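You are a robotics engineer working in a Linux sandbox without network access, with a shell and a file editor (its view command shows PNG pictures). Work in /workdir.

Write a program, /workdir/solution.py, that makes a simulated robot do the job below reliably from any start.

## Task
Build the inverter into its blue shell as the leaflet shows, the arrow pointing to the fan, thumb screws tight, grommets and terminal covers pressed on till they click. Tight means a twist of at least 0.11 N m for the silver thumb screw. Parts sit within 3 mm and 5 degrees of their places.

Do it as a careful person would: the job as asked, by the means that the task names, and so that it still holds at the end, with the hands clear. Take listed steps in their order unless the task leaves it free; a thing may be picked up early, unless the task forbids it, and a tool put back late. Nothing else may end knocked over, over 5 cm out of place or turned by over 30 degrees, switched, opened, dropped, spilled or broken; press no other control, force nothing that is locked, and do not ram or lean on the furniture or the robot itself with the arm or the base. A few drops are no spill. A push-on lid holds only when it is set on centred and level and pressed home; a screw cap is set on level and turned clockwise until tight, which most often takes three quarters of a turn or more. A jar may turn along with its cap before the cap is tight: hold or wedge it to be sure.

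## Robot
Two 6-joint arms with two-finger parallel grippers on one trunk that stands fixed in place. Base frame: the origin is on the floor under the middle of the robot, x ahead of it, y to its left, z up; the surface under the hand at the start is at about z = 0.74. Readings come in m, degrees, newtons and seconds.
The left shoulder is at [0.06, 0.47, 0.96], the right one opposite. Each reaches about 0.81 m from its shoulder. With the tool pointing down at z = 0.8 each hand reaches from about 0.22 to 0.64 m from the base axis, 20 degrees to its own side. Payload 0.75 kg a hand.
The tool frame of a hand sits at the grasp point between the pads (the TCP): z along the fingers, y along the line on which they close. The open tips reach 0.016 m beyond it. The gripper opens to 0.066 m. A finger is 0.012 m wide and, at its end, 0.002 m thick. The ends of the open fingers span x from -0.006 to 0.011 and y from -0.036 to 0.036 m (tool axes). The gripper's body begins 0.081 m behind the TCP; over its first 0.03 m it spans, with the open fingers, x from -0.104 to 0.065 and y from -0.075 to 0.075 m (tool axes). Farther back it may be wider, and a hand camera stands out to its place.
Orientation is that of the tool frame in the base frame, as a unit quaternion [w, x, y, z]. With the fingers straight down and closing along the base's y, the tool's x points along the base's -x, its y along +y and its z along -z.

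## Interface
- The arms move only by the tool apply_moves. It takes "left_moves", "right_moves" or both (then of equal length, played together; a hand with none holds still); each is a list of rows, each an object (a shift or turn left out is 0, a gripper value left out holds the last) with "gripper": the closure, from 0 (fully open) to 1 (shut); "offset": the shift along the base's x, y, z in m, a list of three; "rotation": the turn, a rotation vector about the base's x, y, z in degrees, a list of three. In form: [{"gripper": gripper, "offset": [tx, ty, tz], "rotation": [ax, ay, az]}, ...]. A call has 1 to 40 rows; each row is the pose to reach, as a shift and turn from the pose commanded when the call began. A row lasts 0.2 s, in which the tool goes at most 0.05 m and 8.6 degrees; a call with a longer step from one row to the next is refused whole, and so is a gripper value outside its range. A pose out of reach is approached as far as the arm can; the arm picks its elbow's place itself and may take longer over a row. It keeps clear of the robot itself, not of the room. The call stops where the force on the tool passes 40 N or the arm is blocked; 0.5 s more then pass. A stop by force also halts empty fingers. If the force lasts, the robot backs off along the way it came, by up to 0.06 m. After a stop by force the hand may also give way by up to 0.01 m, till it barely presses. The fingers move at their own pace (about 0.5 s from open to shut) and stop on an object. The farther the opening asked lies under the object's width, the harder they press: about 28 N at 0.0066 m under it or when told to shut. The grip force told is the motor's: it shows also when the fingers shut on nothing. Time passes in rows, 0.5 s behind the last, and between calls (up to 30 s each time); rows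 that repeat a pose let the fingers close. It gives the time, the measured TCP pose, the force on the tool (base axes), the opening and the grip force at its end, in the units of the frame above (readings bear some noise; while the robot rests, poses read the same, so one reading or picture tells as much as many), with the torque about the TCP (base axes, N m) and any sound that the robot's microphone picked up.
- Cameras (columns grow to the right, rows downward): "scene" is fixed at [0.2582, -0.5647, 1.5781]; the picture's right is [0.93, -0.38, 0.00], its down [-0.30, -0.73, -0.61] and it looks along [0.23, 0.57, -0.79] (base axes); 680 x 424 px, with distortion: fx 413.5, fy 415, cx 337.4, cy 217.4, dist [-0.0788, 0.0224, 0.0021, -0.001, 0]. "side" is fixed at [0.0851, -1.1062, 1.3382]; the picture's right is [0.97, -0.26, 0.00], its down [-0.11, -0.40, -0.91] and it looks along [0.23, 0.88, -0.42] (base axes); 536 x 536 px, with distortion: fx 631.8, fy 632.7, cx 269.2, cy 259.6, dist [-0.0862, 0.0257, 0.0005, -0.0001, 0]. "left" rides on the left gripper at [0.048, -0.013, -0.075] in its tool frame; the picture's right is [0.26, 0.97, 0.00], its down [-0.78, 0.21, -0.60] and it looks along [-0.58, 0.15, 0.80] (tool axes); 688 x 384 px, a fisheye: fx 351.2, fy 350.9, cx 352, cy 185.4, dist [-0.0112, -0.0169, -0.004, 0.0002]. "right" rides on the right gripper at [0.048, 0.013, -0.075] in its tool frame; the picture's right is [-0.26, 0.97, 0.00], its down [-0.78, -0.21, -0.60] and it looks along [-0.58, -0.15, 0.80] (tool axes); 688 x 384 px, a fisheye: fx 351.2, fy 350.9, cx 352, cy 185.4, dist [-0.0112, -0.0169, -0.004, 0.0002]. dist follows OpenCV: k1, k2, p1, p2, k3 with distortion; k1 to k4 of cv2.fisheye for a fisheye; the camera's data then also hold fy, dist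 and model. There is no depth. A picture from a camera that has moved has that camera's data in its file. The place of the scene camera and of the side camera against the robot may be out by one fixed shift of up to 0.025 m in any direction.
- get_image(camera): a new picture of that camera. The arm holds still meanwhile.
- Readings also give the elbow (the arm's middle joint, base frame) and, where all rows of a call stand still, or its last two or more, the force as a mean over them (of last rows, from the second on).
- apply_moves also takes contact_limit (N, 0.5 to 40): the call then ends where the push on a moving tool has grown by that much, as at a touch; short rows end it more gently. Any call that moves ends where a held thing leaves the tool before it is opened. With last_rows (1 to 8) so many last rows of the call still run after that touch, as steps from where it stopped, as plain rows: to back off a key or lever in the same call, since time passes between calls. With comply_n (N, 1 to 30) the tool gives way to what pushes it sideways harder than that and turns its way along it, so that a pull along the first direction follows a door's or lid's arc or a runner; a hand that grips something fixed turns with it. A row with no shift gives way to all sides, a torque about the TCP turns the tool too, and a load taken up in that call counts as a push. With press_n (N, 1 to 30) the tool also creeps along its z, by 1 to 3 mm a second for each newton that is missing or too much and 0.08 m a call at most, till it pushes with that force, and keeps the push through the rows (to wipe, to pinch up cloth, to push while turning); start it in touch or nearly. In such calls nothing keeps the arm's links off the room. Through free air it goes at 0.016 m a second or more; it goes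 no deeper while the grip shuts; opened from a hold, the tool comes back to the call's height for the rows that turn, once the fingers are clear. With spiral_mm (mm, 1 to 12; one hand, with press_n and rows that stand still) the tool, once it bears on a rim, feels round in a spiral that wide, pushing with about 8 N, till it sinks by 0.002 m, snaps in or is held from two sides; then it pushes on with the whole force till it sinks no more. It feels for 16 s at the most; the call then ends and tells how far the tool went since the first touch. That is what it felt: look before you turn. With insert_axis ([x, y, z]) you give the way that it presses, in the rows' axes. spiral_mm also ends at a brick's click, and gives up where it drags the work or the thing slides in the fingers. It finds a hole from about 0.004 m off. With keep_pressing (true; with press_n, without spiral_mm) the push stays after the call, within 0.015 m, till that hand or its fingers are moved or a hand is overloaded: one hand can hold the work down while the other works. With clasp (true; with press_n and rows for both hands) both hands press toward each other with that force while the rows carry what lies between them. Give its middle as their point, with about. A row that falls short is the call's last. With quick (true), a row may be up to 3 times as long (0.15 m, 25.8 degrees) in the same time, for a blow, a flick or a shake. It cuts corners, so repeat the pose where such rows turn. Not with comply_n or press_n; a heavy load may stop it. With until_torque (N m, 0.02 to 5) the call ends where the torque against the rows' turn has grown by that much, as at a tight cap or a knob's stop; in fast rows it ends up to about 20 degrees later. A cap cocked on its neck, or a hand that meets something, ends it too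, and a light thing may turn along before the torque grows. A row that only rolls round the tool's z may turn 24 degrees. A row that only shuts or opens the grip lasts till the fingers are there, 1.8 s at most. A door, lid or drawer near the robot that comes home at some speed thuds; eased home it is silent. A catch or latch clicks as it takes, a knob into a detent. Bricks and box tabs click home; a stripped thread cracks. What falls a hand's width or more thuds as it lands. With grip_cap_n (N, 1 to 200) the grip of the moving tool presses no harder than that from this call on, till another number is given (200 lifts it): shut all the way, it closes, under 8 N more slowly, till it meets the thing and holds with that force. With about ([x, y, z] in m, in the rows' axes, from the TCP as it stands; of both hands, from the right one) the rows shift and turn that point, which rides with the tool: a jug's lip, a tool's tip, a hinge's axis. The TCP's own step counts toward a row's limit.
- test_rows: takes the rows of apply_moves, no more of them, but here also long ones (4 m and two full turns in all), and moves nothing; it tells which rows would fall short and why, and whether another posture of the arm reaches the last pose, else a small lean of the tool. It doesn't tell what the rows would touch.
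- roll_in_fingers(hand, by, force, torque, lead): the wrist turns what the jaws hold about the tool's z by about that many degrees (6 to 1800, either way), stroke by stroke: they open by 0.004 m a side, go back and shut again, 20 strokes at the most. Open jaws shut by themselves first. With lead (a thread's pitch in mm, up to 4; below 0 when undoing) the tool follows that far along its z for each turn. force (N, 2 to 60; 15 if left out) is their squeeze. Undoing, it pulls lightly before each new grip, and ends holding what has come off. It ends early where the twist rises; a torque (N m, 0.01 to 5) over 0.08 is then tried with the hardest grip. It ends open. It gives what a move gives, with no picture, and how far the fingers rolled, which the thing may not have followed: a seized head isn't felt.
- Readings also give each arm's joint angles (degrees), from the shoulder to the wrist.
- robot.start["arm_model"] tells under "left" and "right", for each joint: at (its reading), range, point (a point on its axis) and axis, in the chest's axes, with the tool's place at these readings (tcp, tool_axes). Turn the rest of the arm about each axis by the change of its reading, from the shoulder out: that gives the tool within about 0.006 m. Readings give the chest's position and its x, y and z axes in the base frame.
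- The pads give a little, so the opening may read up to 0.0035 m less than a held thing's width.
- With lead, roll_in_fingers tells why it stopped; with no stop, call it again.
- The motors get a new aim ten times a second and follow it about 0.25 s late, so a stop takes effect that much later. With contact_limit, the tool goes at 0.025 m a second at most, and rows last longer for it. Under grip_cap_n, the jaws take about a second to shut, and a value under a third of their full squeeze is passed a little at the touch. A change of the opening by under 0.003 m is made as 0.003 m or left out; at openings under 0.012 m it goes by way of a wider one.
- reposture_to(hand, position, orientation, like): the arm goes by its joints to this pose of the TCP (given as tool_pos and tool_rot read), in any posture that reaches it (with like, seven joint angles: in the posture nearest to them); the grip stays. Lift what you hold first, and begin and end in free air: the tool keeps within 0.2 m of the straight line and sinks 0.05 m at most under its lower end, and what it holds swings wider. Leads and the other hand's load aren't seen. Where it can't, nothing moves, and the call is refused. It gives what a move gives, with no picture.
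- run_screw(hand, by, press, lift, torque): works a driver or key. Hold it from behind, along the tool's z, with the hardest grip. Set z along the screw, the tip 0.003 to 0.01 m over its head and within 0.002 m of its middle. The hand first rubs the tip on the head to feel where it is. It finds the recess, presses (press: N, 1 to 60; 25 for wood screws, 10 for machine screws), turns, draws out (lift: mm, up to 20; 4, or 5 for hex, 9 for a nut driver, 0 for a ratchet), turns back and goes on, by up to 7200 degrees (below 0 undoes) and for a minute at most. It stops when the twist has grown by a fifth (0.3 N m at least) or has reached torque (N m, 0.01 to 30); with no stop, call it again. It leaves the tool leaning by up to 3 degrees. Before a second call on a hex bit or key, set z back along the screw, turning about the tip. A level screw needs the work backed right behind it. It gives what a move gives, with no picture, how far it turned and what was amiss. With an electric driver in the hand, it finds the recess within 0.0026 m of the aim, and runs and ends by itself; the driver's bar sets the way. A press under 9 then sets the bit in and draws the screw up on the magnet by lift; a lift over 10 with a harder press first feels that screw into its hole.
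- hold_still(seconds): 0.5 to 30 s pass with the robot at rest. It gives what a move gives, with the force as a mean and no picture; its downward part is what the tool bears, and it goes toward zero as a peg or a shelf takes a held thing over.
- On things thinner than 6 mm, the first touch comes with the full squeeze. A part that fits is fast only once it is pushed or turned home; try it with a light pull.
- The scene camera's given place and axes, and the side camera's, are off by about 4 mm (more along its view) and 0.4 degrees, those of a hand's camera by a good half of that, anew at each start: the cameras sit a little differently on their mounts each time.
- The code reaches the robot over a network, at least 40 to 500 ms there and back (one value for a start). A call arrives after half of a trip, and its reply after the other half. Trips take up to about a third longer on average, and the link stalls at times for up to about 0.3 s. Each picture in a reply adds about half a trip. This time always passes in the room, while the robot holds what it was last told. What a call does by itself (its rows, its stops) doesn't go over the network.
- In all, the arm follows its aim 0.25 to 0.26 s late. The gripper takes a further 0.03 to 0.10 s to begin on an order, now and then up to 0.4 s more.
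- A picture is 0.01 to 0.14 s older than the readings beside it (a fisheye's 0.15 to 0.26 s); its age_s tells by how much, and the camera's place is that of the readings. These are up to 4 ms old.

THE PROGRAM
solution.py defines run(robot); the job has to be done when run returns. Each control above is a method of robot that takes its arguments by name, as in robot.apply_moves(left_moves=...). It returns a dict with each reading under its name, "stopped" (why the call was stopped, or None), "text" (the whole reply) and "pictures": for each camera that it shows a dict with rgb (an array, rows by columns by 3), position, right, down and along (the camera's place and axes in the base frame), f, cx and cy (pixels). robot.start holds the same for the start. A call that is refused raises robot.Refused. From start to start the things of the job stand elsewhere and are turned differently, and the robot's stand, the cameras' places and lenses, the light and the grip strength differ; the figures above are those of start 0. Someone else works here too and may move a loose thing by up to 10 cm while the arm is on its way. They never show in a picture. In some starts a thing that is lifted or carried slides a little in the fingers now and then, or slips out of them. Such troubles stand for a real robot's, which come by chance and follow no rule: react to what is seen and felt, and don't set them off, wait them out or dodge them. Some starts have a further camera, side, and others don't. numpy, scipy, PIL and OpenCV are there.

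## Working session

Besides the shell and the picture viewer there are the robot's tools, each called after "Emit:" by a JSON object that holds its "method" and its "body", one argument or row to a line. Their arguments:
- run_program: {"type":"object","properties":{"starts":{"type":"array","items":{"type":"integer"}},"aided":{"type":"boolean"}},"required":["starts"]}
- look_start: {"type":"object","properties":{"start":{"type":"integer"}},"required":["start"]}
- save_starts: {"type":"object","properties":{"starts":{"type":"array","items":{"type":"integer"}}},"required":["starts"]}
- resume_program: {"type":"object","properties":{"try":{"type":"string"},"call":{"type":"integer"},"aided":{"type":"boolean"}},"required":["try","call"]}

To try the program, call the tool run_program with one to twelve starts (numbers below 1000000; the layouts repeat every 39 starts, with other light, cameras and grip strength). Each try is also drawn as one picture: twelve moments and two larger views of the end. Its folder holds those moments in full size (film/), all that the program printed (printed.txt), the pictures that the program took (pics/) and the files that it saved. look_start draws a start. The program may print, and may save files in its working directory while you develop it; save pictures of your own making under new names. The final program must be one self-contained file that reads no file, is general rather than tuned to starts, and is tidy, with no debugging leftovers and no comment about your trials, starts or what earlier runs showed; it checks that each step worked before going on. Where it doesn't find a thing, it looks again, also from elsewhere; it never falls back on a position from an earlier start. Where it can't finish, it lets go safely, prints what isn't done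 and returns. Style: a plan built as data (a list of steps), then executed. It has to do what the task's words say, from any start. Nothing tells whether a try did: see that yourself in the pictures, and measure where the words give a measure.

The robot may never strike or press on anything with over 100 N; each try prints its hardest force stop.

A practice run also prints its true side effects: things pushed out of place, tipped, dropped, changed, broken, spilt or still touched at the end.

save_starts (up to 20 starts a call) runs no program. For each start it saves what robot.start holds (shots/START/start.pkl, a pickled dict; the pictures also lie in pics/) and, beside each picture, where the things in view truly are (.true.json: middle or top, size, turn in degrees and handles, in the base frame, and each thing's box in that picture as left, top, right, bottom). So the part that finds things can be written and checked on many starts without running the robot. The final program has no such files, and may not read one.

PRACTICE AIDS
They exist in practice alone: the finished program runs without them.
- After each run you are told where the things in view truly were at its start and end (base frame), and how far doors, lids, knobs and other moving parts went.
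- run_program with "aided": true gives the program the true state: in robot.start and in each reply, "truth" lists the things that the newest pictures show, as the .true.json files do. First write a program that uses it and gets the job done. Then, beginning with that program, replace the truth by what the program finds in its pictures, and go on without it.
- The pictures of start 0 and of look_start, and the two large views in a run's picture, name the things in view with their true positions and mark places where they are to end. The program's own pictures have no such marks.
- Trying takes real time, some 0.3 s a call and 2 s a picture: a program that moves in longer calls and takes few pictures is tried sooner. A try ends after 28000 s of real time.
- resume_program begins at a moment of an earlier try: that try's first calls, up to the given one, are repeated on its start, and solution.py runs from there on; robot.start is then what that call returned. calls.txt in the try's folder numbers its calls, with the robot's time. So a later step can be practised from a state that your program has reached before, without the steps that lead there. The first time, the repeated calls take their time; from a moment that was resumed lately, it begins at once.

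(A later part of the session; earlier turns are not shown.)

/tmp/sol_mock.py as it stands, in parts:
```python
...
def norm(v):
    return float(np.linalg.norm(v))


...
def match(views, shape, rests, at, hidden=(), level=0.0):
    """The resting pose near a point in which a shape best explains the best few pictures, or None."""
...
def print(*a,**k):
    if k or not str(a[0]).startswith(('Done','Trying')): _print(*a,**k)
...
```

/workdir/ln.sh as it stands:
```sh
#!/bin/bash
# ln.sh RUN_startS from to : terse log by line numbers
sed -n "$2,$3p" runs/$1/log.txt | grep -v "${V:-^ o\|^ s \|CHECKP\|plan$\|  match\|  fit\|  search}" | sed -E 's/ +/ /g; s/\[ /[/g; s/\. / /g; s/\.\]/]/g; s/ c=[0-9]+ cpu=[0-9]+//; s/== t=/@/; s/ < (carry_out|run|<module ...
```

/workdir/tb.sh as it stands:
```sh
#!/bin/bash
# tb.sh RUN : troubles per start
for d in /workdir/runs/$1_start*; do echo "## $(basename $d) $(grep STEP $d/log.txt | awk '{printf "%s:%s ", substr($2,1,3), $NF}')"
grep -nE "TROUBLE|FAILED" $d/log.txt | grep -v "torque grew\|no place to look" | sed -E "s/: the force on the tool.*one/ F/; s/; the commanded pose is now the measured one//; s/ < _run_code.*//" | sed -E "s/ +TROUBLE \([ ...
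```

Emit:
{"method": "run_program", "body": {
  "starts": [117,118,119,120,122,124,125,126,128,129,131,133],
  "aided": true
}}

```text
start 117: the program ran to its end; ended at 2999 s after 1519 calls; force stops 0; side effects: none; picture: runs/048_start117/film.png
truly, at the start (base frame, m): blue lower shell middle [0.477, 0.053, 0.769], turned -45.0 degrees; pale green insulating liner middle [0.475, 0.295, 0.758], turned -90.0 degrees; tested circuit board middle [0.352, 0.29, 0.764], turned 5.0 degrees; pink thermal pad middle [0.56, 0.295, 0.758], turned -90.0 degrees; blue finned upper shell middle [0.344, -0.252, 0.761], turned -90.0 degrees; black fan end middle [0.52, -0.199, 0.771], turned 180.0 degrees; black outlet end middle [0.52, -0.27, 0.77], turned 0.0 degrees; black rubber grommet middle [0.395, 0.423, 0.749], turned 57.0 degrees; silver thumb screw middle [0.439, -0.211, 0.747], turned -124.0 degrees; black rubber grommet middle [0.27, -0.141, 0.749], turned 172.0 degrees; silver thumb screw middle [0.264, -0.187, 0.747], turned -174.0 degrees; black rubber grommet middle [0.273, 0.22, 0.749], turned 153.0 degrees; silver thumb screw middle [0.673, -0.188, 0.747], turned 66.0 degrees; black rubber grommet middle [0.309, 0.071, 0.754], turned 85.0 degrees; silver thumb screw middle [0.598, -0.126, 0.747], turned 60.0 degrees; black terminal cover middle [0.645, -0.267, 0.749], turned -41.0 degrees
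truly, at the end (base frame, m): blue lower shell middle [0.442, 0.083, 0.769], turned 108.0 degrees; pale green insulating liner middle [0.442, 0.085, 0.745], turned -72.0 degrees; tested circuit board middle [0.442, 0.084, 0.771], turned -162.0 degrees; pink thermal pad middle [0.434, 0.062, 0.796], turned 108.0 degrees; blue finned upper shell middle [0.441, 0.084, 0.791], turned 108.0 degrees; black fan end middle [0.477, -0.028, 0.771], turned 18.0 degrees; black outlet end middle [0.409, 0.184, 0.77], turned -162.0 degrees; black rubber grommet middle [0.521, 0.035, 0.75], turned 163.0 degrees; silver thumb screw middle [0.375, 0.168, 0.803], turned 127.0 degrees; black rubber grommet middle [0.362, 0.132, 0.75], turned -174.0 degrees; silver thumb screw middle [0.447, 0.191, 0.803], turned 44.0 degrees; black rubber grommet middle [0.404, -0.002, 0.75], turned 80.0 degrees; silver thumb screw middle [0.508, -0.002, 0.803], turned 19.0 degrees; black rubber grommet middle [0.479, 0.169, 0.75], turned -13.0 degrees; silver thumb screw middle [0.436, -0.024, 0.803], turned -72.0 degrees; black terminal cover middle [0.455, -0.048, 0.786], turned -163.0 degrees

start 118: the program ran to its end; ended at 2454 s after 1304 calls; force stops 0; side effects: none; picture: runs/048_start118/film.png
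truly, at the start (base frame, m): blue lower shell middle [0.457, 0.06, 0.769], turned -118.0 degrees; pale green insulating liner middle [0.425, 0.345, 0.758], turned -90.0 degrees; tested circuit board middle [0.269, 0.406, 0.764], turned 167.0 degrees; pink thermal pad middle [0.496, 0.344, 0.752], turned -93.0 degrees; blue finned upper shell middle [0.351, -0.376, 0.761], turned -24.0 degrees; black fan end middle [0.47, -0.149, 0.771], turned 180.0 degrees; black outlet end middle [0.47, -0.22, 0.77], turned 0.0 degrees; black rubber grommet middle [0.588, 0.224, 0.749], turned 79.0 degrees; silver thumb screw middle [0.275, 0.265, 0.747], turned 48.0 degrees; black rubber grommet middle [0.31, -0.007, 0.749], turned -132.0 degrees; silver thumb screw middle [0.294, -0.258, 0.747], turned 25.0 degrees; black rubber grommet middle [0.292, -0.186, 0.749], turned -103.0 degrees; silver thumb screw middle [0.31, -0.118, 0.747], turned 16.0 degrees; black rubber grommet middle [0.301, 0.037, 0.749], turned 69.0 degrees; silver thumb screw middle [0.318, 0.244, 0.747], turned -14.0 degrees; black terminal cover middle [0.359, -0.129, 0.749], turned 55.0 degrees
truly, at the end (base frame, m): blue lower shell middle [0.362, 0.032, 0.769], turned 97.0 degrees; pale green insulating liner middle [0.361, 0.033, 0.745], turned -83.0 degrees; tested circuit board middle [0.361, 0.032, 0.771], turned -173.0 degrees; pink thermal pad middle [0.334, 0.006, 0.797], turned -83.0 degrees; blue finned upper shell middle [0.362, 0.032, 0.791], turned -83.0 degrees; black fan end middle [0.377, -0.084, 0.771], turned 7.0 degrees; black outlet end middle [0.348, 0.137, 0.77], turned -173.0 degrees; black rubber grommet middle [0.293, 0.094, 0.75], turned -21.0 degrees; silver thumb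 screw middle [0.312, 0.128, 0.803], turned -119.0 degrees; black rubber grommet middle [0.414, 0.109, 0.75], turned 144.0 degrees; silver thumb screw middle [0.412, -0.063, 0.803], turned -163.0 degrees; black rubber grommet middle [0.31, -0.045, 0.75], turned -17.0 degrees; silver thumb screw middle [0.337, -0.073, 0.803], turned -105.0 degrees; black rubber grommet middle [0.431, -0.03, 0.75], turned -9.0 degrees; silver thumb screw middle [0.386, 0.137, 0.803], turned -143.0 degrees; black terminal cover middle [0.352, -0.1, 0.786], turned -173.0 degrees

start 119: the program ran to its end; ended at 2670 s after 1439 calls; force stops 0; side effects: none; picture: runs/048_start119/film.png
truly, at the start (base frame, m): blue lower shell middle [0.554, 0.019, 0.769], turned 97.0 degrees; pale green insulating liner middle [0.475, 0.295, 0.758], turned -90.0 degrees; tested circuit board middle [0.331, 0.354, 0.764], turned 179.0 degrees; pink thermal pad middle [0.557, 0.292, 0.758], turned -86.0 degrees; blue finned upper shell middle [0.367, -0.339, 0.761], turned -88.0 degrees; black fan end middle [0.52, -0.199, 0.771], turned 180.0 degrees; black outlet end middle [0.52, -0.27, 0.77], turned 0.0 degrees; black rubber grommet middle [0.439, 0.076, 0.749], turned 33.0 degrees; silver thumb screw middle [0.386, 0.107, 0.747], turned 177.0 degrees; black rubber grommet middle [0.514, 0.185, 0.749], turned -157.0 degrees; silver thumb screw middle [0.405, -0.182, 0.747], turned -24.0 degrees; black rubber grommet middle [0.422, -0.094, 0.749], turned 115.0 degrees; silver thumb screw middle [0.281, 0.147, 0.747], turned -42.0 degrees; black rubber grommet middle [0.36, 0.198, 0.749], turned 175.0 degrees; silver thumb screw middle [0.417, -0.041, 0.747],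 turned -16.0 degrees; black terminal cover middle [0.704, -0.252, 0.749], turned -102.0 degrees
truly, at the end (base frame, m): blue lower shell middle [0.404, -0.002, 0.769], turned 88.0 degrees; pale green insulating liner middle [0.405, -0.003, 0.745], turned -92.0 degrees; tested circuit board middle [0.404, -0.003, 0.771], turned 178.0 degrees; pink thermal pad middle [0.374, -0.023, 0.797], turned 88.0 degrees; blue finned upper shell middle [0.404, -0.002, 0.791], turned 88.0 degrees; black fan end middle [0.4, -0.119, 0.771], turned -2.0 degrees; black outlet end middle [0.408, 0.104, 0.77], turned 178.0 degrees; black rubber grommet middle [0.346, 0.07, 0.749], turned -52.0 degrees; silver thumb screw middle [0.438, -0.104, 0.803], turned -87.0 degrees; silver thumb screw middle [0.363, -0.102, 0.803], turned -49.0 degrees; black rubber grommet middle [0.341, -0.07, 0.75], turned -169.0 degrees; silver thumb screw middle [0.371, 0.1, 0.803], turned 4.0 degrees; black rubber grommet middle [0.468, 0.066, 0.75], turned 83.0 degrees; silver thumb screw middle [0.445, 0.097, 0.803], turned -73.0 degrees; black terminal cover middle [0.372, -0.131, 0.786], turned 173.0 degrees; red terminal cover middle [0.426, -0.133, 0.786], turned -3.0 degrees

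start 120: the program ran to its end; ended at 2431 s after 1295 calls; force stops 0; side effects: cs upper is still touched; cs cover red is still touched; picture: runs/048_start120/film.png
truly, at the start (base frame, m): blue lower shell middle [0.501, 0.026, 0.769], turned 30.0 degrees; pale green insulating liner middle [0.475, 0.295, 0.758], turned -90.0 degrees; tested circuit board middle [0.325, 0.265, 0.764], turned -176.0 degrees; pink thermal pad middle [0.559, 0.298, 0.758], turned -78.0 degrees; blue finned upper shell middle [0.356, -0.426, 0.761], turned 63.0 degrees; black fan end middle [0.52, -0.199, 0.771], turned 180.0 degrees; black outlet end middle [0.52, -0.27, 0.77], turned 0.0 degrees; black rubber grommet middle [0.323, -0.156, 0.749], turned -159.0 degrees; silver thumb screw middle [0.588, 0.191, 0.747], turned -175.0 degrees; black rubber grommet middle [0.6, 0.237, 0.749], turned -117.0 degrees; silver thumb screw middle [0.328, -0.22, 0.747], turned 125.0 degrees; black rubber grommet middle [0.397, -0.202, 0.749], turned -3.0 degrees; silver thumb screw middle [0.604, -0.15, 0.747], turned 39.0 degrees; black rubber grommet middle [0.516, 0.181, 0.749], turned -179.0 degrees; silver thumb screw middle [0.364, -0.127, 0.747], turned 143.0 degrees; black terminal cover middle [0.67, -0.285, 0.749], turned 90.0 degrees
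truly, at the end (base frame, m): blue lower shell middle [0.5, 0.042, 0.769], turned 0.0 degrees; pale green insulating liner middle [0.5, 0.042, 0.745], turned 0.0 degrees; tested circuit board middle [0.5, 0.041, 0.771], turned 90.0 degrees; pink thermal pad middle [0.477, 0.07, 0.797], turned 1.0 degrees; blue finned upper shell middle [0.5, 0.041, 0.791], turned 0.0 degrees; black fan end middle [0.383, 0.04, 0.771], turned -90.0 degrees; black outlet end middle [0.605, 0.043, 0.77], turned 90.0 degrees; black rubber grommet middle [0.43, -0.02, 0.75], turned -170.0 degrees; silver thumb screw middle [0.399, 0.003, 0.803], turned -54.0 degrees; black rubber grommet middle [0.569, 0.103, 0.75], turned -133.0 degrees; silver thumb screw middle [0.601, 0.005, 0.803], turned 21.0 degrees; black rubber grommet middle [0.57, -0.019, 0.75], turned 179.0 degrees; silver thumb screw middle [0.6, 0.08, 0.803], turned -8.0 degrees; black rubber grommet middle [0.429, 0.102, 0.75], turned -176.0 degrees; silver thumb screw middle [0.398, 0.078, 0.803], turned -143.0 degrees; black terminal cover middle [0.67, -0.285, 0.749], turned 90.0 degrees
FAILED red cover enough
FAILED black cover enough

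start 122: the program ran to its end; ended at 2376 s after 1276 calls; force stops 0; side effects: none; picture: runs/048_start122/film.png
truly, at the start (base frame, m): blue lower shell middle [0.501, 0.066, 0.769], turned 144.0 degrees; pale green insulating liner middle [0.475, 0.295, 0.758], turned -90.0 degrees; tested circuit board middle [0.336, 0.376, 0.764], turned -91.0 degrees; pink thermal pad middle [0.546, 0.296, 0.751], turned -92.0 degrees; blue finned upper shell middle [0.314, -0.268, 0.761], turned -85.0 degrees; black fan end middle [0.52, -0.198, 0.771], turned -180.0 degrees; black outlet end middle [0.52, -0.27, 0.77], turned 0.0 degrees; black rubber grommet middle [0.316, 0.203, 0.749], turned 29.0 degrees; silver thumb screw middle [0.333, 0.104, 0.747], turned 84.0 degrees; black rubber grommet middle [0.331, 0.292, 0.749], turned -55.0 degrees; silver thumb screw middle [0.477, -0.104, 0.747], turned 44.0 degrees; black rubber grommet middle [0.384, -0.118, 0.749], turned -126.0 degrees; silver thumb screw middle [0.417, -0.244, 0.747], turned 112.0 degrees; black rubber grommet middle [0.331, -0.013, 0.749], turned -137.0 degrees; silver thumb screw middle [0.627, -0.194, 0.747], turned -8.0 degrees; black terminal cover middle [0.55, -0.402, 0.749], turned -141.0 degrees
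truly, at the end (base frame, m): blue lower shell middle [0.411, -0.025, 0.769], turned 100.0 degrees; pale green insulating liner middle [0.411, -0.026, 0.745], turned -80.0 degrees; tested circuit board middle [0.411, -0.026, 0.771], turned -170.0 degrees; pink thermal pad middle [0.385, -0.053, 0.797], turned 100.0 degrees; blue finned upper shell middle [0.412, -0.026, 0.791], turned 100.0 degrees; black fan end middle [0.433, -0.14, 0.771], turned 10.0 degrees; black outlet end middle [0.392, 0.079, 0.77], turned -170.0 degrees; black rubber grommet middle [0.458, 0.055, 0.75], turned 129.0 degrees; silver thumb screw middle [0.356, 0.067, 0.803], turned -109.0 degrees; black rubber grommet middle [0.338, 0.032, 0.75], turned 46.0 degrees; silver thumb screw middle [0.43, 0.081, 0.803], turned 132.0 degrees; black rubber grommet middle [0.364, -0.105, 0.75], turned 141.0 degrees; silver thumb screw middle [0.393, -0.132, 0.803], turned -81.0 degrees; black rubber grommet middle [0.484, -0.083, 0.75], turned 55.0 degrees; silver thumb screw middle [0.466, -0.118, 0.803], turned -79.0 degrees; black terminal cover middle [0.408, -0.158, 0.786], turned 11.0 degrees

start 124: the program ran to its end; ended at 2925 s after 1510 calls; force stops 1, the hardest at 40 N; side effects: none; picture: runs/048_start124/film.png
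truly, at the start (base frame, m): blue lower shell middle [0.456, -0.053, 0.769], turned -83.0 degrees; pale green insulating liner middle [0.425, 0.245, 0.758], turned -90.0 degrees; tested circuit board middle [0.293, 0.294, 0.764], turned 2.0 degrees; pink thermal pad middle [0.532, 0.248, 0.744], turned -91.0 degrees; blue finned upper shell middle [0.304, -0.389, 0.761], turned 107.0 degrees; black fan end middle [0.47, -0.249, 0.771], turned 180.0 degrees; black outlet end middle [0.47, -0.32, 0.77], turned 0.0 degrees; black rubber grommet middle [0.22, 0.19, 0.749], turned -162.0 degrees; silver thumb screw middle [0.259, 0.145, 0.747], turned -16.0 degrees; black rubber grommet middle [0.317, -0.08, 0.749], turned 16.0 degrees; silver thumb screw middle [0.389, 0.1, 0.747], turned 158.0 degrees; black rubber grommet middle [0.238, -0.039, 0.749], turned -23.0 degrees; silver thumb screw middle [0.389, -0.235, 0.747], turned -43.0 degrees; black rubber grommet middle [0.203, 0.047, 0.749], turned 111.0 degrees; silver thumb screw middle [0.229, -0.202, 0.747], turned -112.0 degrees; black terminal cover middle [0.644, -0.22, 0.749], turned 87.0 degrees
truly, at the end (base frame, m): blue lower shell middle [0.396, -0.055, 0.769], turned 113.0 degrees; pale green insulating liner middle [0.397, -0.056, 0.745], turned -67.0 degrees; tested circuit board middle [0.396, -0.056, 0.771], turned -157.0 degrees; pink thermal pad middle [0.379, -0.087, 0.797], turned 114.0 degrees; blue finned upper shell middle [0.396, -0.056, 0.791], turned 113.0 degrees; black fan end middle [0.442, -0.163, 0.771], turned 23.0 degrees; black outlet end middle [0.355, 0.042, 0.77], turned -157.0 degrees; black rubber grommet middle [0.368, -0.144, 0.75], turned 33.0 degrees; silver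 thumb screw middle [0.322, 0.023, 0.803], turned -38.0 degrees; black rubber grommet middle [0.425, 0.033, 0.75], turned -80.0 degrees; silver thumb screw middle [0.391, 0.052, 0.803], turned -72.0 degrees; black rubber grommet middle [0.48, -0.096, 0.75], turned -175.0 degrees; silver thumb screw middle [0.401, -0.163, 0.803], turned -60.0 degrees; black rubber grommet middle [0.313, -0.015, 0.749], turned 116.0 degrees; silver thumb screw middle [0.47, -0.134, 0.803], turned -50.0 degrees; black terminal cover middle [0.422, -0.185, 0.786], turned 19.0 degrees

start 125: the program ran to its end; ended at 2254 s after 1032 calls; force stops 0; side effects: none; picture: runs/048_start125/film.png
truly, at the start (base frame, m): blue lower shell middle [0.46, 0.02, 0.769], turned -90.0 degrees; pale green insulating liner middle [0.475, 0.295, 0.758], turned -90.0 degrees; tested circuit board middle [0.36, 0.331, 0.764], turned -172.0 degrees; pink thermal pad middle [0.56, 0.295, 0.758], turned -90.0 degrees; blue finned upper shell middle [0.325, -0.26, 0.761], turned -113.0 degrees; black fan end middle [0.52, -0.199, 0.771], turned 180.0 degrees; black outlet end middle [0.52, -0.27, 0.77], turned 0.0 degrees; black rubber grommet middle [0.272, -0.01, 0.749], turned -24.0 degrees; silver thumb screw middle [0.352, -0.08, 0.747], turned -71.0 degrees; black rubber grommet middle [0.454, 0.173, 0.749], turned 124.0 degrees; silver thumb screw middle [0.56, -0.021, 0.747], turned 27.0 degrees; black rubber grommet middle [0.243, 0.244, 0.749], turned 69.0 degrees; silver thumb screw middle [0.448, -0.35, 0.747], turned 26.0 degrees; black rubber grommet middle [0.345, 0.176, 0.749], turned -70.0 degrees; silver thumb screw middle [0.257, 0.167, 0.747], turned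 -178.0 degrees; black terminal cover middle [0.526, -0.131, 0.749], turned -79.0 degrees
truly, at the end (base frame, m): blue lower shell middle [0.432, -0.017, 0.769], turned 103.0 degrees; pale green insulating liner middle [0.433, -0.017, 0.745], turned -77.0 degrees; tested circuit board middle [0.433, -0.017, 0.771], turned -167.0 degrees; pink thermal pad middle [0.407, -0.044, 0.797], turned 104.0 degrees; blue finned upper shell middle [0.433, -0.016, 0.791], turned 103.0 degrees; black fan end middle [0.459, -0.13, 0.771], turned 13.0 degrees; black outlet end middle [0.409, 0.087, 0.77], turned -167.0 degrees; black rubber grommet middle [0.476, 0.065, 0.75], turned 58.0 degrees; silver thumb screw middle [0.365, -0.184, 0.747], turned 56.0 degrees; black rubber grommet middle [0.389, -0.098, 0.75], turned -128.0 degrees; silver thumb screw middle [0.419, -0.123, 0.803], turned -108.0 degrees; black rubber grommet middle [0.357, 0.038, 0.75], turned 33.0 degrees; silver thumb screw middle [0.448, -0.35, 0.747], turned 26.0 degrees; black rubber grommet middle [0.508, -0.071, 0.75], turned -150.0 degrees; silver thumb screw middle [0.373, 0.073, 0.803], turned 2.0 degrees; black terminal cover middle [0.436, -0.149, 0.786], turned -168.0 degrees
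FAILED thumb screw enough

start 126: the program ran to its end; ended at 2728 s after 1165 calls; force stops 0; side effects: none; picture: runs/048_start126/film.png
truly, at the start (base frame, m): blue lower shell middle [0.41, -0.03, 0.769], turned -90.0 degrees; pale green insulating liner middle [0.425, 0.245, 0.758], turned -90.0 degrees; tested circuit board middle [0.295, 0.28, 0.764], turned 3.0 degrees; pink thermal pad middle [0.51, 0.245, 0.758], turned -90.0 degrees; blue finned upper shell middle [0.302, -0.332, 0.761], turned -84.0 degrees; black fan end middle [0.47, -0.249, 0.771], turned 180.0 degrees; black outlet end middle [0.47, -0.32, 0.77], turned 0.0 degrees; black rubber grommet middle [0.535, -0.065, 0.749], turned 121.0 degrees; silver thumb screw middle [0.367, -0.18, 0.747], turned 47.0 degrees; black rubber grommet middle [0.311, 0.13, 0.749], turned 40.0 degrees; silver thumb screw middle [0.23, -0.097, 0.747], turned 158.0 degrees; black rubber grommet middle [0.21, 0.047, 0.749], turned 29.0 degrees; silver thumb screw middle [0.386, -0.227, 0.747], turned -3.0 degrees; black rubber grommet middle [0.305, -0.095, 0.749], turned 112.0 degrees; silver thumb screw middle [0.448, -0.4, 0.747], turned -94.0 degrees; black terminal cover middle [0.665, -0.214, 0.749], turned -140.0 degrees
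truly, at the end (base frame, m): blue lower shell middle [0.392, -0.032, 0.769], turned 107.0 degrees; pale green insulating liner middle [0.391, -0.033, 0.745], turned -73.0 degrees; tested circuit board middle [0.391, -0.032, 0.771], turned -163.0 degrees; pink thermal pad middle [0.37, -0.063, 0.797], turned 107.0 degrees; blue finned upper shell middle [0.391, -0.032, 0.791], turned 107.0 degrees; black fan end middle [0.426, -0.144, 0.771], turned 17.0 degrees; black outlet end middle [0.361, 0.069, 0.77], turned -163.0 degrees; black rubber grommet middle [0.354, -0.117, 0.75], turned -70.0 degrees; silver thumb screw middle [0.457, -0.118, 0.803], turned -97.0 degrees; black rubber grommet middle [0.47, -0.081, 0.75], turned -33.0 degrees; silver thumb screw middle [0.327, 0.054, 0.803], turned 30.0 degrees; black rubber grommet middle [0.313, 0.017, 0.75], turned 45.0 degrees; silver thumb screw middle [0.398, 0.076, 0.803], turned 174.0 degrees; black rubber grommet middle [0.43, 0.053, 0.75], turned -150.0 degrees; silver thumb screw middle [0.385, -0.139, 0.803], turned 61.0 degrees; black terminal cover middle [0.404, -0.164, 0.786], turned 20.0 degrees

start 128: the program ran to its end; ended at 2585 s after 1281 calls; force stops 0; side effects: none; picture: runs/048_start128/film.png
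truly, at the start (base frame, m): blue lower shell middle [0.496, 0.054, 0.769], turned -76.0 degrees; pale green insulating liner middle [0.475, 0.295, 0.758], turned -90.0 degrees; tested circuit board middle [0.322, 0.28, 0.764], turned -88.0 degrees; pink thermal pad middle [0.566, 0.293, 0.758], turned -89.0 degrees; blue finned upper shell middle [0.373, -0.324, 0.761], turned -90.0 degrees; black fan end middle [0.52, -0.199, 0.771], turned 180.0 degrees; black outlet end middle [0.52, -0.27, 0.77], turned 0.0 degrees; black rubber grommet middle [0.367, 0.186, 0.749], turned 41.0 degrees; silver thumb screw middle [0.279, 0.098, 0.747], turned -125.0 degrees; black rubber grommet middle [0.372, 0.116, 0.749], turned 151.0 degrees; silver thumb screw middle [0.283, -0.181, 0.747], turned 67.0 degrees; black rubber grommet middle [0.284, 0.037, 0.749], turned -114.0 degrees; silver thumb screw middle [0.518, -0.124, 0.747], turned 25.0 degrees; black rubber grommet middle [0.248, -0.132, 0.749], turned 131.0 degrees; silver thumb screw middle [0.612, -0.335, 0.747], turned 160.0 degrees; black terminal cover middle [0.458, -0.448, 0.749], turned -27.0 degrees
truly, at the end (base frame, m): blue lower shell middle [0.396, 0.034, 0.769], turned 89.0 degrees; pale green insulating liner middle [0.396, 0.033, 0.745], turned -91.0 degrees; tested circuit board middle [0.396, 0.034, 0.771], turned 179.0 degrees; pink thermal pad middle [0.365, 0.013, 0.797], turned 89.0 degrees; blue finned upper shell middle [0.396, 0.035, 0.791], turned 89.0 degrees; black fan end middle [0.395, -0.084, 0.771], turned -1.0 degrees; black outlet end middle [0.398, 0.14, 0.77], turned 179.0 degrees; black rubber grommet middle [0.456, -0.037, 0.75], turned -50.0 degrees; silver thumb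 screw middle [0.435, 0.135, 0.803], turned -172.0 degrees; black rubber grommet middle [0.458, 0.103, 0.75], turned 55.0 degrees; silver thumb screw middle [0.432, -0.067, 0.803], turned 120.0 degrees; black rubber grommet middle [0.336, 0.105, 0.75], turned -110.0 degrees; silver thumb screw middle [0.357, -0.067, 0.803], turned -43.0 degrees; black rubber grommet middle [0.334, -0.035, 0.75], turned -127.0 degrees; silver thumb screw middle [0.36, 0.135, 0.803], turned 101.0 degrees; black terminal cover middle [0.368, -0.097, 0.785], turned -1.0 degrees

start 129: the program ran to its end; ended at 3811 s after 1811 calls; force stops 0; side effects: none; picture: runs/048_start129/film.png
truly, at the start (base frame, m): blue lower shell middle [0.41, -0.03, 0.769], turned -90.0 degrees; pale green insulating liner middle [0.425, 0.245, 0.758], turned -90.0 degrees; tested circuit board middle [0.27, 0.278, 0.764], turned 16.0 degrees; pink thermal pad middle [0.496, 0.244, 0.752], turned -94.0 degrees; blue finned upper shell middle [0.28, -0.358, 0.761], turned 101.0 degrees; black fan end middle [0.47, -0.249, 0.771], turned 180.0 degrees; black outlet end middle [0.47, -0.32, 0.77], turned 0.0 degrees; black rubber grommet middle [0.577, -0.033, 0.749], turned 151.0 degrees; silver thumb screw middle [0.484, 0.118, 0.747], turned -162.0 degrees; black rubber grommet middle [0.389, -0.237, 0.749], turned -135.0 degrees; silver thumb screw middle [0.281, 0.123, 0.747], turned -76.0 degrees; black rubber grommet middle [0.521, 0.015, 0.749], turned 97.0 degrees; silver thumb screw middle [0.364, -0.186, 0.747], turned 161.0 degrees; black rubber grommet middle [0.29, -0.044, 0.749], turned 158.0 degrees; silver thumb screw middle [0.521, 0.077, 0.747], turned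 161.0 degrees; black terminal cover middle [0.654, -0.255, 0.749], turned -30.0 degrees
truly, at the end (base frame, m): blue lower shell middle [0.4, -0.006, 0.769], turned 99.0 degrees; pale green insulating liner middle [0.4, -0.007, 0.745], turned -81.0 degrees; tested circuit board middle [0.4, -0.007, 0.771], turned -171.0 degrees; pink thermal pad middle [0.374, -0.033, 0.797], turned -80.0 degrees; blue finned upper shell middle [0.4, -0.006, 0.791], turned 99.0 degrees; black fan end middle [0.418, -0.123, 0.771], turned 9.0 degrees; black outlet end middle [0.383, 0.098, 0.77], turned -171.0 degrees; black rubber grommet middle [0.329, 0.053, 0.75], turned -66.0 degrees; silver thumb screw middle [0.379, -0.112, 0.803], turned -80.0 degrees; black rubber grommet middle [0.449, 0.072, 0.75], turned -35.0 degrees; silver thumb screw middle [0.421, 0.099, 0.803], turned 179.0 degrees; black rubber grommet middle [0.471, -0.066, 0.75], turned -16.0 degrees; silver thumb screw middle [0.47, -0.086, 0.756], turned -81.0 degrees; black rubber grommet middle [0.351, -0.085, 0.75], turned 82.0 degrees; silver thumb screw middle [0.347, 0.087, 0.803], turned 21.0 degrees; black terminal cover middle [0.394, -0.14, 0.785], turned -170.0 degrees
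FAILED thumb screw enough

start 131: the program ran to its end; ended at 3354 s after 1595 calls; force stops 0; side effects: none; picture: runs/048_start131/film.png
truly, at the start (base frame, m): blue lower shell middle [0.488, -0.052, 0.769], turned -85.0 degrees; pale green insulating liner middle [0.475, 0.245, 0.758], turned -90.0 degrees; tested circuit board middle [0.337, 0.293, 0.764], turned -153.0 degrees; pink thermal pad middle [0.572, 0.245, 0.753], turned -91.0 degrees; blue finned upper shell middle [0.387, -0.462, 0.761], turned -1.0 degrees; black fan end middle [0.52, -0.248, 0.771], turned -180.0 degrees; black outlet end middle [0.52, -0.32, 0.77], turned 0.0 degrees; black rubber grommet middle [0.336, 0.019, 0.749], turned -108.0 degrees; silver thumb screw middle [0.379, -0.07, 0.747], turned -101.0 degrees; black rubber grommet middle [0.54, 0.119, 0.749], turned -104.0 degrees; silver thumb screw middle [0.631, -0.214, 0.747], turned -42.0 degrees; black rubber grommet middle [0.37, -0.034, 0.749], turned -92.0 degrees; silver thumb screw middle [0.267, -0.174, 0.747], turned 129.0 degrees; black rubber grommet middle [0.43, -0.226, 0.749], turned 25.0 degrees; silver thumb screw middle [0.617, 0.018, 0.747], turned -64.0 degrees; black terminal cover middle [0.385, -0.324, 0.749], turned -108.0 degrees
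truly, at the end (base frame, m): blue lower shell middle [0.405, 0.083, 0.769], turned 107.0 degrees; pale green insulating liner middle [0.405, 0.084, 0.745], turned -73.0 degrees; tested circuit board middle [0.405, 0.083, 0.771], turned -163.0 degrees; pink thermal pad middle [0.38, 0.055, 0.797], turned 106.0 degrees; blue finned upper shell middle [0.405, 0.082, 0.791], turned -73.0 degrees; black fan end middle [0.438, -0.03, 0.771], turned 17.0 degrees; black outlet end middle [0.375, 0.184, 0.77], turned -163.0 degrees; black rubber grommet middle [0.327, 0.132, 0.75], turned 88.0 degrees; silver thumb screw middle [0.34, 0.169, 0.803], turned -2.0 degrees; black rubber grommet middle [0.366, -0.002, 0.75], turned 62.0 degrees; silver thumb screw middle [0.47, -0.003, 0.803], turned -59.0 degrees; black rubber grommet middle [0.444, 0.167, 0.75], turned -180.0 degrees; silver thumb screw middle [0.398, -0.025, 0.803], turned -53.0 degrees; black rubber grommet middle [0.483, 0.033, 0.75], turned -50.0 degrees; silver thumb screw middle [0.412, 0.19, 0.803], turned -18.0 degrees; black terminal cover middle [0.416, -0.049, 0.786], turned 17.0 degrees

start 133: the program ran to its end; ended at 2892 s after 1510 calls; force stops 0; side effects: none; picture: runs/048_start133/film.png
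truly, at the start (base frame, m): blue lower shell middle [0.41, -0.03, 0.769], turned -90.0 degrees; pale green insulating liner middle [0.425, 0.245, 0.758], turned -90.0 degrees; tested circuit board middle [0.275, 0.313, 0.764], turned -38.0 degrees; pink thermal pad middle [0.5, 0.247, 0.753], turned -90.0 degrees; blue finned upper shell middle [0.274, -0.387, 0.761], turned -72.0 degrees; black fan end middle [0.47, -0.249, 0.771], turned 180.0 degrees; black outlet end middle [0.47, -0.32, 0.77], turned 0.0 degrees; black rubber grommet middle [0.529, -0.078, 0.749], turned 137.0 degrees; silver thumb screw middle [0.51, -0.157, 0.747], turned -133.0 degrees; black rubber grommet middle [0.525, 0.09, 0.749], turned 57.0 degrees; silver thumb screw middle [0.568, -0.032, 0.747], turned -25.0 degrees; black rubber grommet middle [0.287, 0.136, 0.749], turned 109.0 degrees; silver thumb screw middle [0.349, -0.196, 0.747], turned 41.0 degrees; black rubber grommet middle [0.198, -0.155, 0.749], turned 80.0 degrees; silver thumb screw middle [0.299, 0.188, 0.747], turned -32.0 degrees; black terminal cover middle [0.384, -0.238, 0.749], turned 132.0 degrees
truly, at the end (base frame, m): blue lower shell middle [0.389, -0.032, 0.769], turned 105.0 degrees; pale green insulating liner middle [0.39, -0.033, 0.745], turned -75.0 degrees; tested circuit board middle [0.389, -0.032, 0.771], turned -166.0 degrees; pink thermal pad middle [0.365, -0.061, 0.797], turned -75.0 degrees; blue finned upper shell middle [0.389, -0.032, 0.791], turned 104.0 degrees; black fan end middle [0.419, -0.145, 0.771], turned 15.0 degrees; black outlet end middle [0.363, 0.07, 0.77], turned -165.0 degrees; black rubber grommet middle [0.43, 0.051, 0.75], turned 109.0 degrees; silver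 thumb screw middle [0.4, 0.075, 0.803], turned -9.0 degrees; black rubber grommet middle [0.312, 0.02, 0.75], turned 148.0 degrees; silver thumb screw middle [0.327, 0.056, 0.803], turned -1.0 degrees; black rubber grommet middle [0.466, -0.085, 0.751], turned -146.0 degrees; silver thumb screw middle [0.378, -0.139, 0.803], turned 122.0 degrees; black rubber grommet middle [0.198, -0.155, 0.749], turned 80.0 degrees; silver thumb screw middle [0.451, -0.121, 0.803], turned 108.0 degrees; black terminal cover middle [0.396, -0.164, 0.786], turned 6.0 degrees
FAILED grommet enough
```

```bash
cd /workdir; cp -r src old/src_048; W=125 ./tb.sh 048
```

```text
## 048_start117 gro:636 lin:935 cir:1085 the:1140 fan:1216 out:1305 upp:1411 thu:2818 red:2903 bla:2989 
253: liner has left the fingers @check_load<approach<lay_liner< +289
313: liner has left the fingers @check_load<lift<pick<fetch<
349: liner has left the fingers @check_load<approach<lay_liner< +385
683: right hand was stopped in row 4 (right hand): the held thing left the tool @draw_back<tighten<
700: right hand was stopped in row 10 (right hand): the held thing left the tool @go<travel<look_at<locate_case<
702: case is not where it was @locate_case<
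726: hole for the thumb screw is not to be seen @aim<work_in<stand_screw<
759: case is not where it was @approach<stand_screw<
## 048_start118 gro:711 lin:760 cir:820 the:925 fan:987 out:1085 upp:1169 thu:2261 red:2352 bla:2444 
## 048_start119 gro:853 lin:905 cir:977 the:1108 fan:1173 out:1262 upp:1374 thu:2492 red:2574 bla:2660 
156: left hand was stopped in row 6 (left hand): the held thing left the tool @go<travel<approach<insert<put_down<shift_part
411: thermal pad does not sit right @check_fit<
## 048_start120 gro:685 lin:732 cir:799 the:902 fan:965 out:1028 upp:1130 thu:2157 red:2425 bla:2425 
810: left hand was kept back by the robot's own limits @press<push_on<
813: left hand was kept back by the robot's own limits @grip<steadied<__exit__<push_on<
829: right hand was kept back by the robot's own limits @spy<push<press<poke<press_home<
832: right hand was kept back by the robot's own limits @draw_back<poke<press_home<
834: right hand has no free way @route<go<park<clear_away<
835: right hand has no free way @route<go<park<travel<look_at<locate_case<
848: right hand was kept back by the robot's own limits @spy<push<press<poke<press_home<
851: right hand was kept back by the robot's own limits @draw_back<poke<press_home<
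861:FAILED red cover enough
885:FAILED black cover enough
## 048_start122 gro:702 lin:750 cir:830 the:1032 fan:1094 out:1156 upp:1260 thu:2175 red:2289 bla:2366 
478: upper shell lies otherwise than it seemed @close_in<pick<fetch<
## 048_start124 gro:722 lin:777 cir:835 the:1161 fan:1218 out:1268 upp:1438 thu:2737 red:2833 bla:2915 
361: left hand was stopped in row 1 (left hand) F @grip<close_in<pick<fetch<
369: thermal pad lies otherwise than it seemed @close_in<pick<shift_part<fetch<
425: thermal pad does not sit right @check_fit<
507: right hand was stopped in row 5 (right hand): the held thing left the tool @lift<pick<fetch
535: right hand was stopped in row 5 (right hand): the held thing left the tool @go<travel<approach<insert<set_in<
709: thumb screw is nowhere to be seen @put_down<shift_part<fetch<
## 048_start125 gro:779 lin:826 cir:907 the:1075 fan:1139 out:1235 upp:1323 thu:2050 red:2144 bla:2244 
253: left hand was kept back by the robot's own limits @nudge<settle<close_in<pick<fetch
621: fingers did not shut on the thumb screw as they should @close_in<pick<fetch< +631
639: thumb screw lies otherwise than it seemed @close_in<pick<fetch< +648 +657
674: thumb screw has turned in the fingers @aim<work_in<stand_screw<
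675:FAILED thumb screw enough
## 048_start126 gro:902 lin:965 cir:1041 the:1148 fan:1214 out:1281 upp:1368 thu:2504 red:2618 bla:2717 
## 048_start128 gro:699 lin:749 cir:819 the:874 fan:941 out:1036 upp:1189 thu:2370 red:2456 bla:2575 
600: thumb screw is not where it was @sight<close_in<pick<shift_part<fetch<
## 048_start129 gro:1113 lin:1186 cir:1269 the:1482 fan:1554 out:2094 upp:2185 thu:3619 red:3708 bla:3801 
514: left hand was stopped in row 13 (left hand): the held thing left the tool @go<travel<approach<insert<set_in<
623: outlet end does not go in @work_in<insert<slide_in<
626: a place is out of the right arm's reach @reach<travel<approach<insert<put_down<put_back<clear_away
695: outlet end does not sit right @check_fit<
703: outlet end is not where it was @sight<close_in<pick<fetch<
877: right hand was stopped in row 6 (right hand): the held thing left the tool @wind<tighten<
881: fingers did not shut on the thumb screw @take_head<tighten<
885: thumb screw is not in its hole @tighten<
954: thumb screw is nowhere to be seen @find_lost< +1007 +1056
1228: no way to bring the thumb screw @fetch<
1229:FAILED thumb screw enough
## 048_start131 gro:1176 lin:1287 cir:1358 the:1486 fan:1562 out:1628 upp:1714 thu:3074 red:3251 bla:3344 
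171: grommet is nowhere to be seen @find_lost<
844: no way to bring the thumb screw @fetch< +861 +877
1024: case is not where it was @approach<push_on<
1071: right hand was kept back by the robot's own limits @spy<push<press<push_on<
1074: left hand was kept back by the robot's own limits @draw_back<steadied<__exit__<push_on<
## 048_start133 gro:1098 lin:1144 cir:1201 the:1484 fan:1540 out:1614 upp:1709 thu:2694 red:2784 bla:2882 
240: no way to bring the grommet @fetch< +262 +284
395: grommet is nowhere to be seen @find_lost<
427: no way to bring the grommet @fetch< +449
450:FAILED grommet enough
```

```bash
cd /workdir; cat > fin.py <<'E'
import re,sys,glob
import numpy as np
for d in sorted(glob.glob(f'runs/{sys.argv[1]}_start*')):
    out=[];n=0
    for l in open(d+'/log.txt'):
        m=re.match(r'FINAL (\w+) TRUEOFF\[(.*?)\] y(\S+) t(\S+)',l)
        if m:
            n+=1;k=m[1];v=np.array(m[2].split(),float);y=float(m[3]);t=float(m[4])
            if k=='red' and np.linalg.norm(v)>30: continue
            small=k[:3] in('gro','scr','red','blk')
            bad=np.hypot(*v[:2])>1.9 or abs(v[2]-1.2)>1.5 or (not small and abs(y)>2) or min(abs(t-a) for a in(0,90,180))>2.5 or k=='blk' and abs(y)>4
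            if bad: out.append(f'{k}{v.round(1).tolist()} y{y:.0f} t{t:.0f}')
    print(d[5:],n,' '.join(out))
E
python fin.py 048; ./ln.sh 048_start120 790 862
```

```text
048_start117 16 liner[1.9, -0.6, 0.5] y0 t0 pad[4.5, -15.7, 0.8] y0 t4 blk[2.3, 1.0, 1.6] y-1 t88
048_start118 16 
048_start119 16 blk[0.9, 0.4, 1.6] y-5 t88 gro1[-0.2, 121.6, 1.8] y13 t0
048_start120 15 fan[0.2, -2.0, 1.1] y0 t88 pad[-1.0, -1.8, 1.8] y1 t0
048_start122 16 
048_start124 16 
048_start125 14 blk[1.4, -1.3, 1.6] y-1 t88
048_start126 16 
048_start128 16 
048_start129 15 
048_start131 16 pad[2.5, 2.3, 1.8] y-1 t180
048_start133 15 blk[1.6, 0.3, 1.6] y-9 t88 gro2[-1.1, 0.3, 2.8] y19 t0
 shut 17.8 [-0.7 0 -0.5 0 0.2 -0.2] red[631 -451 749] y-15 t0 true[670 -285 749] y90 t0
 inhand 17.8 [0 0 0.6 -0.6 -0.2 0 ]
@2261 bring red to seat [371.6 17.6 785.6] q [69.4 49.4 73.9 -50.3 56.1 100.4]
@2269 take low[502 45 776] y0 t0 left tilt -22 w 41.6 q [50.5 53 53.9 -21.6 58.8 57.5]
 shut 41.6 [0.5 -0.2 0.5 -0.2 -0.3 0.2] low[502 45 776] y0 t0 true[503 42 769] y0 t0
 entered 0.0155 [-1.4 -0.5 13.5 -0.1 -0.2 -0.4] F [0.1 0.4 -2.5] gap 17.8
 sunk True [-0.1 -0.2 7.5 -0.2 -0.1 0 ] F [1.3 4.4 -1.9] gap 17.8
 !! 2307.9 left hand out of reach, approached as far as the arm can: row 1 (row 1: the arm would meet the other arm; short by 0.017 m and 2.0 degrees)
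 TROUBLE ("the left hand was kept back by the robot's own limits",) @ play < press < push_on
 press 25 5/7:3.1 False
 !! 2313.5 left hand out of reach, approached as far as the arm can: row 1 (row 1: the arm can't take that pose from this posture; short by 0.0 m and 3.0 degrees)
 TROUBLE ("the left hand was kept back by the robot's own limits",) @ play < grip < steadied < __exit__ < push_on
 located low[502 45 776] y0 t0 -> low[501 45 776] y1 t0 true[502 41 769] y0 t0
 result red True [-0.1 0 0.8 -0.8 0 0 ] TO[298.9 -298.9 -35.5] y0 t0
@2334 poke red
@2345 take low[502 45 776] y1 t0 left tilt -42 w 41.6 q [52.1 53.9 59.8 -48.2 46.1 78.3]
 shut 41.6 [-0.5 -0.5 -0.1 -0.4 0.2 0.2] low[502 45 776] y1 t0 true[502 41 769] y0 t0
 !! 2368.3 right hand out of reach, approached as far as the arm can: row 1 (row 1: the arm would meet the other arm; short by 0.011 m and 1.0 degrees)
 TROUBLE ("the right hand was kept back by the robot's own limits",) @ play < spy < push < press < poke < press_home
 press 60 3/4:0.9 False
 !! 2377.2 right hand out of reach, approached as far as the arm can: row 1 (row 1: the arm would meet the other arm; short by 0.015 m and 1.0 degrees)
 TROUBLE ("the right hand was kept back by the robot's own limits",) @ play < steer < glide < draw_back < poke < press_home
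 !! REFUSED reposture_to it found no way there; nothing moved
 TROUBLE ('the right hand has no free way',) @ route < go < park < clear_away
 TROUBLE ('the right hand has no free way',) @ route < go < park < travel < look_at < locate_case
 result red True [-0.1 0 0.1 -0.7 0 0 ] TO[299.9 -299.9 -35.5] y0 t0
@2378 poke red
@2390 take low[501 45 776] y1 t0 left tilt 42 w 41.6 q [52.6 53.6 61.5 -49.3 45.4 -99.8]
 shut 41.6 [0.4 -0.5 -0.4 -0.1 0 -0.1] low[501 45 776] y1 t0 true[501 42 769] y0 t0
 !! 2417.2 right hand out of reach, approached as far as the arm can: row 1 (row 1: the arm would meet the other arm; short by 0.014 m and 1.0 degrees)
 TROUBLE ("the right hand was kept back by the robot's own limits",) @ play < spy < push < press < poke < press_home
 press 60 7/8:1.0 7/9:1.2 False
 !! 2425.3 right hand out of reach, approached as far as the arm can: row 1 (row 1: the arm would meet the other arm; short by 0.02 m and 2.0 degrees)
 TROUBLE ("the right hand was kept back by the robot's own limits",) @ play < steer < glide < draw_back < poke < press_home
 !! REFUSED reposture_to it found no way there; nothing moved
 !! REFUSED reposture_to it found no way there; nothing moved
 !! REFUSED reposture_to it found no way there; nothing moved
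 !! REFUSED reposture_to it found no way there; nothing moved
 !! REFUSED reposture_to it found no way there; nothing moved
 !! REFUSED reposture_to it found no way there; nothing moved
 !! REFUSED reposture_to it found no way there; nothing moved
 !! REFUSED reposture_to it found no way there; nothing moved
 !! REFUSED reposture_to it found no way there; nothing moved
FAILED red cover enough
 !! REFUSED reposture_to it found no way there; nothing moved
```

```bash
cd /workdir; W=200 V="CHECKP\|plan$\|  match\|  fit\|  search\|^ s " ./ln.sh 048_start117 655 735
```

```text
 o230 r low:0.95/1.6 strip:0.58/1.5 fan:0.97/2.9 scr1:0.85/2.5 | 
 head [0.1 -0.2 2.6] TO[-0.1 0.3 3.6] y14 t0
 wind 280 False got 279 gap 13.3 moved [-2.3 0.8 0.4]
 o231 r low:0.94/1.2 strip:0.54/1.1 fan:0.97/2.6 scr1:0.78/2.2 | 
 head [0.1 -0.3 2.2] TO[-0.1 0.3 3.6] y10 t0
 wind 279 False got 279 gap 13.7 moved [-1.9 0.4 0.4]
 o232 r low:0.91/1.3 strip:0.55/1.2 fan:0.97/2.8 scr1:0.95/2.4 | 
 head [0.1 -0.3 1.7] TO[0.9 0.3 2.6] y2 t0
 wind 280 False got 280 gap 13.3 moved [-2.3 0.8 0.5]
 o233 r low:0.96/1.2 strip:0.58/1.3 fan:0.97/2.7 scr1:0.88/2.3 | 
 head [0.1 -0.5 1.2] TO[-0.1 0.3 2.6] y-11 t0
 wind 279 False got 279 gap 13.3 moved [-3.1 0.9 -0.2]
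 o234 r low:0.92/1.6 strip:0.57/1.1 fan:0.97/3.0 scr1:0.80/2.6 | 
 head [0 -0.4 0.7] TO[-0.1 0.3 1.6] y-17 t0
 !! 1620.5 stopped in row 12 (right hand): the torque grew by the amount asked
 TROUBLE ('the right hand was stopped in row 12 (right hand): the torque grew by the amount asked',) @ play < wind < tighten
 wind 280 True got 239 gap 13.3 moved [-3.3 0 0.7]
 o235 r low:0.69/3.2 strip:0.70/1.4 fan:0.56/5.1 scr1:0.95/4.8 gro0:0.57/1.7 | gro1:0.52(46)
 head [0 -0.2 0.2] TO[-0.2 1.3 1.6] y25 t0
 !! 1674.9 fingers rolled: 0.0 | strokes: 2 | stopped: the twist at the wrist rose to the torque asked for
 bears True
 !! 1677.9 stopped in row 4 (right hand): the held thing left the tool
 TROUBLE ('the right hand was stopped in row 4 (right hand): the held thing left the tool',) @ play < steer < glide < draw_back < tighten
 o236 l low:0.89/4.1 strip:0.69/3.6 gro0:0.94/4.0 gro1:0.94/4.0 | gro2:0.38(42) gro3:0.41(44)
 located low[405 19 776] y87 t0 -> low[405 20 777] y87 t0 true[409 23 769] y87 t0
 o237 r low:0.86/2.5 strip:0.61/2.2 fan:0.41/2.4 | scr1:0.12(60) gro0:0.32(22) gro1:0.00(16)
 o238 r low:0.94/4.7 strip:0.90/1.3 fan:1.00/4.6 | scr1:0.28(60)
 o239 r low:1.00/0.6 strip:0.87/0.4 fan:0.97/0.6 scr1:0.73/0.9 | 
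 head [0 -0.2 -0.1] TO[-0.1 0.3 1.6] y13 t0
 !! 1714.1 stopped in row 2 (right hand): the torque grew by the amount asked
 TROUBLE ('the right hand was stopped in row 2 (right hand): the torque grew by the amount asked',) @ play < wind < tighten
 wind 280 True got 3 gap 13.3 moved [-0.5 0 -0.2]
 o240 r low:0.80/0.9 strip:0.70/1.0 fan:0.47/0.8 scr1:0.93/1.0 gro0:0.55/1.2 gro1:0.62/0.9 | 
 head [0.2 -0.5 0.1] TO[-0.1 0.3 1.6] y22 t0
 !! 1769.6 fingers rolled: 25.0 | strokes: 2 | stopped: the twist at the wrist rose to the torque asked for
 bears True
 !! 1777.5 stopped in row 10 (right hand): the held thing left the tool
 TROUBLE ('the right hand was stopped in row 10 (right hand): the held thing left the tool',) @ play < steer < go < travel < look_at < locate_case
 o241 r strip:0.67/0.6 | low:0.05(338) fan:0.00(49) scr1:0.02(41) gro0:0.00(103) gro2:0.00(44) gro3:0.00(46)
 TROUBLE ('the case is not where it was',) @ locate_case
@1781 seek low
 o242 r strip:0.63/0.2 rack:0.86/1.1 | 
@1786 inspect lower shell [430.9 55.4 769.5] 0.0
 o243 r strip:0.90/0.3 | 
 -> low[433 52 776] y39 t0 true[438 52 776] y37 t3
 sought low[433 52 776] y39 t0 true[438 52 776] y37 t3
@1795 take scr3[670 -187 747] y-24 t90 right tilt 45 w 14.8 q [15 65 51.2 50 44.6 -89 ]
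 o244 r scr3:0.78/0.8 | low:0.28(128)
 o245 r scr3:0.75/0.1 blk:1.00/0.1 | low:0.00(19)
 shut 13.7 [-0.6 -0.4 0.4 -0.4 -0.2 0.4] scr3[670 -187 747] y156 t90 true[673 -188 747] y66 t90
 o246 r scr3:0.91/0.4 | low:0.21(111)
 inhand 13.7 [-0.1 0.3 0 -0.3 -0.1 0 ]
@1819 bring scr3 to seat [377.4 -40.4 808.5] q [70.1 56 58.2 -45.1 83.1 -67.3]
 o247 r scr3:1.00/0.1 low:0.67/4.4 scr2:0.72/0.7 gro2:0.60/4.2 | strip:0.00(38) fan:0.00(21) scr1:0.14(36) gro3:0.39(51)
 touch [-0.5 1.7 -4.7] scr3[384 -38 818] y-127 t1 true[379 -41 831] y141 t0
 o248 r scr3:1.00/0.2 low:0.80/1.6 scr2:0.66/1.0 gro3:0.80/2.2 | fan:0.00(17) scr1:0.09(23)
 TROUBLE ('the hole for  is not to be seen',) @ aim < work_in < stand_screw
@1838 put back scr3 [-0.7 1.8 -4.5 -0.3 -0.1 -0.1]
@1838 bring scr3 to bench [435 -120 747.4] q [25.9 51.9 79.4 50.5 64 -130 ]
 o249 r scr3:0.94/0.3 low:0.51/12.5 strip:0.92/1.0 scr2:0.58/1.6 | gro2:0.00(33) gro3:0.08(89)
 o250 r scr3:0.96/0.0 strip:0.90/0.2 | low:0.19(134) scr1:0.00(17) gro2:0.00(86) gro3:0.00(19)
 entered 0.0 [-0.6 -0.8 -1.2 -0.4 -0.3 0.1] F [1.1 0.8 -0.5] gap 13.7
 o251 r scr3:0.94/0.0 strip:0.83/0.3 | low:0.24(105) scr1:0.00(17) gro2:0.00(84)
 sunk True [-0.6 -0.8 -1 -0.4 -0.3 0.2] F [1.1 0.8 -0.5] gap 13.7
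@1858 seek scr3
```

```bash
cd /workdir; ls runs/048_start117 | grep -v "pkl" | head; awk '$0 ~ /16[2-9][0-9]\.|17[0-8][0-9]\./' runs/048_start117/calls.txt | cut -c1-150 | grep -v get_image | head -70; sed -n 672,702p runs/048_start117/log.txt | grep "^ s " | cut -c1-120
```

```text
calls.txt
film
film.png
log.txt
nudges.txt
pics
printed.txt
solution.py
steers.txt
849 1620.5 s apply_moves
850 1621.5 s apply_moves
851 1622.7 s apply_moves
852 1623.5 s reposture_to
853 1625.8 s apply_moves
855 1628.2 s apply_moves
856 1629.4 s apply_moves
857 1674.9 s roll_in_fingers
858 1676.1 s apply_moves
859 1677.9 s apply_moves
860 1678.8 s reposture_to
861 1682.8 s apply_moves
862 1683.7 s reposture_to
863 1687.9 s apply_moves
865 1694.0 s apply_moves
866 1701.1 s apply_moves
868 1704.0 s apply_moves
870 1707.2 s apply_moves
871 1708.2 s apply_moves
873 1709.9 s apply_moves
874 1711.1 s apply_moves
875 1712.3 s apply_moves
876 1713.2 s apply_moves
877 1714.1 s apply_moves
878 1715.1 s apply_moves
879 1716.4 s apply_moves
880 1717.2 s reposture_to
881 1718.8 s apply_moves
883 1721.0 s apply_moves
884 1722.2 s apply_moves
885 1723.4 s apply_moves
886 1769.6 s roll_in_fingers
887 1770.8 s apply_moves
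888 1773.5 s apply_moves
889 1774.3 s reposture_to
890 1777.5 s apply_moves
891 1778.4 s reposture_to
892 1781.4 s apply_moves
894 1785.6 s apply_moves
 s n=4 left=0.81 [-0.6  0.5  0.1 -0.1  0.8  0.1]
 s n=1 left=0.60 [ 0.   0.2  0.  -0.7 -0.4  0.6]
 s n=2 left=0.91 [-0.2 -0.1 -0.7 -0.3 -0.2  0.1]
 s n=2 left=1.00 [ 0.5 -0.8 -0.1  0.2 -0.   0.2]
```

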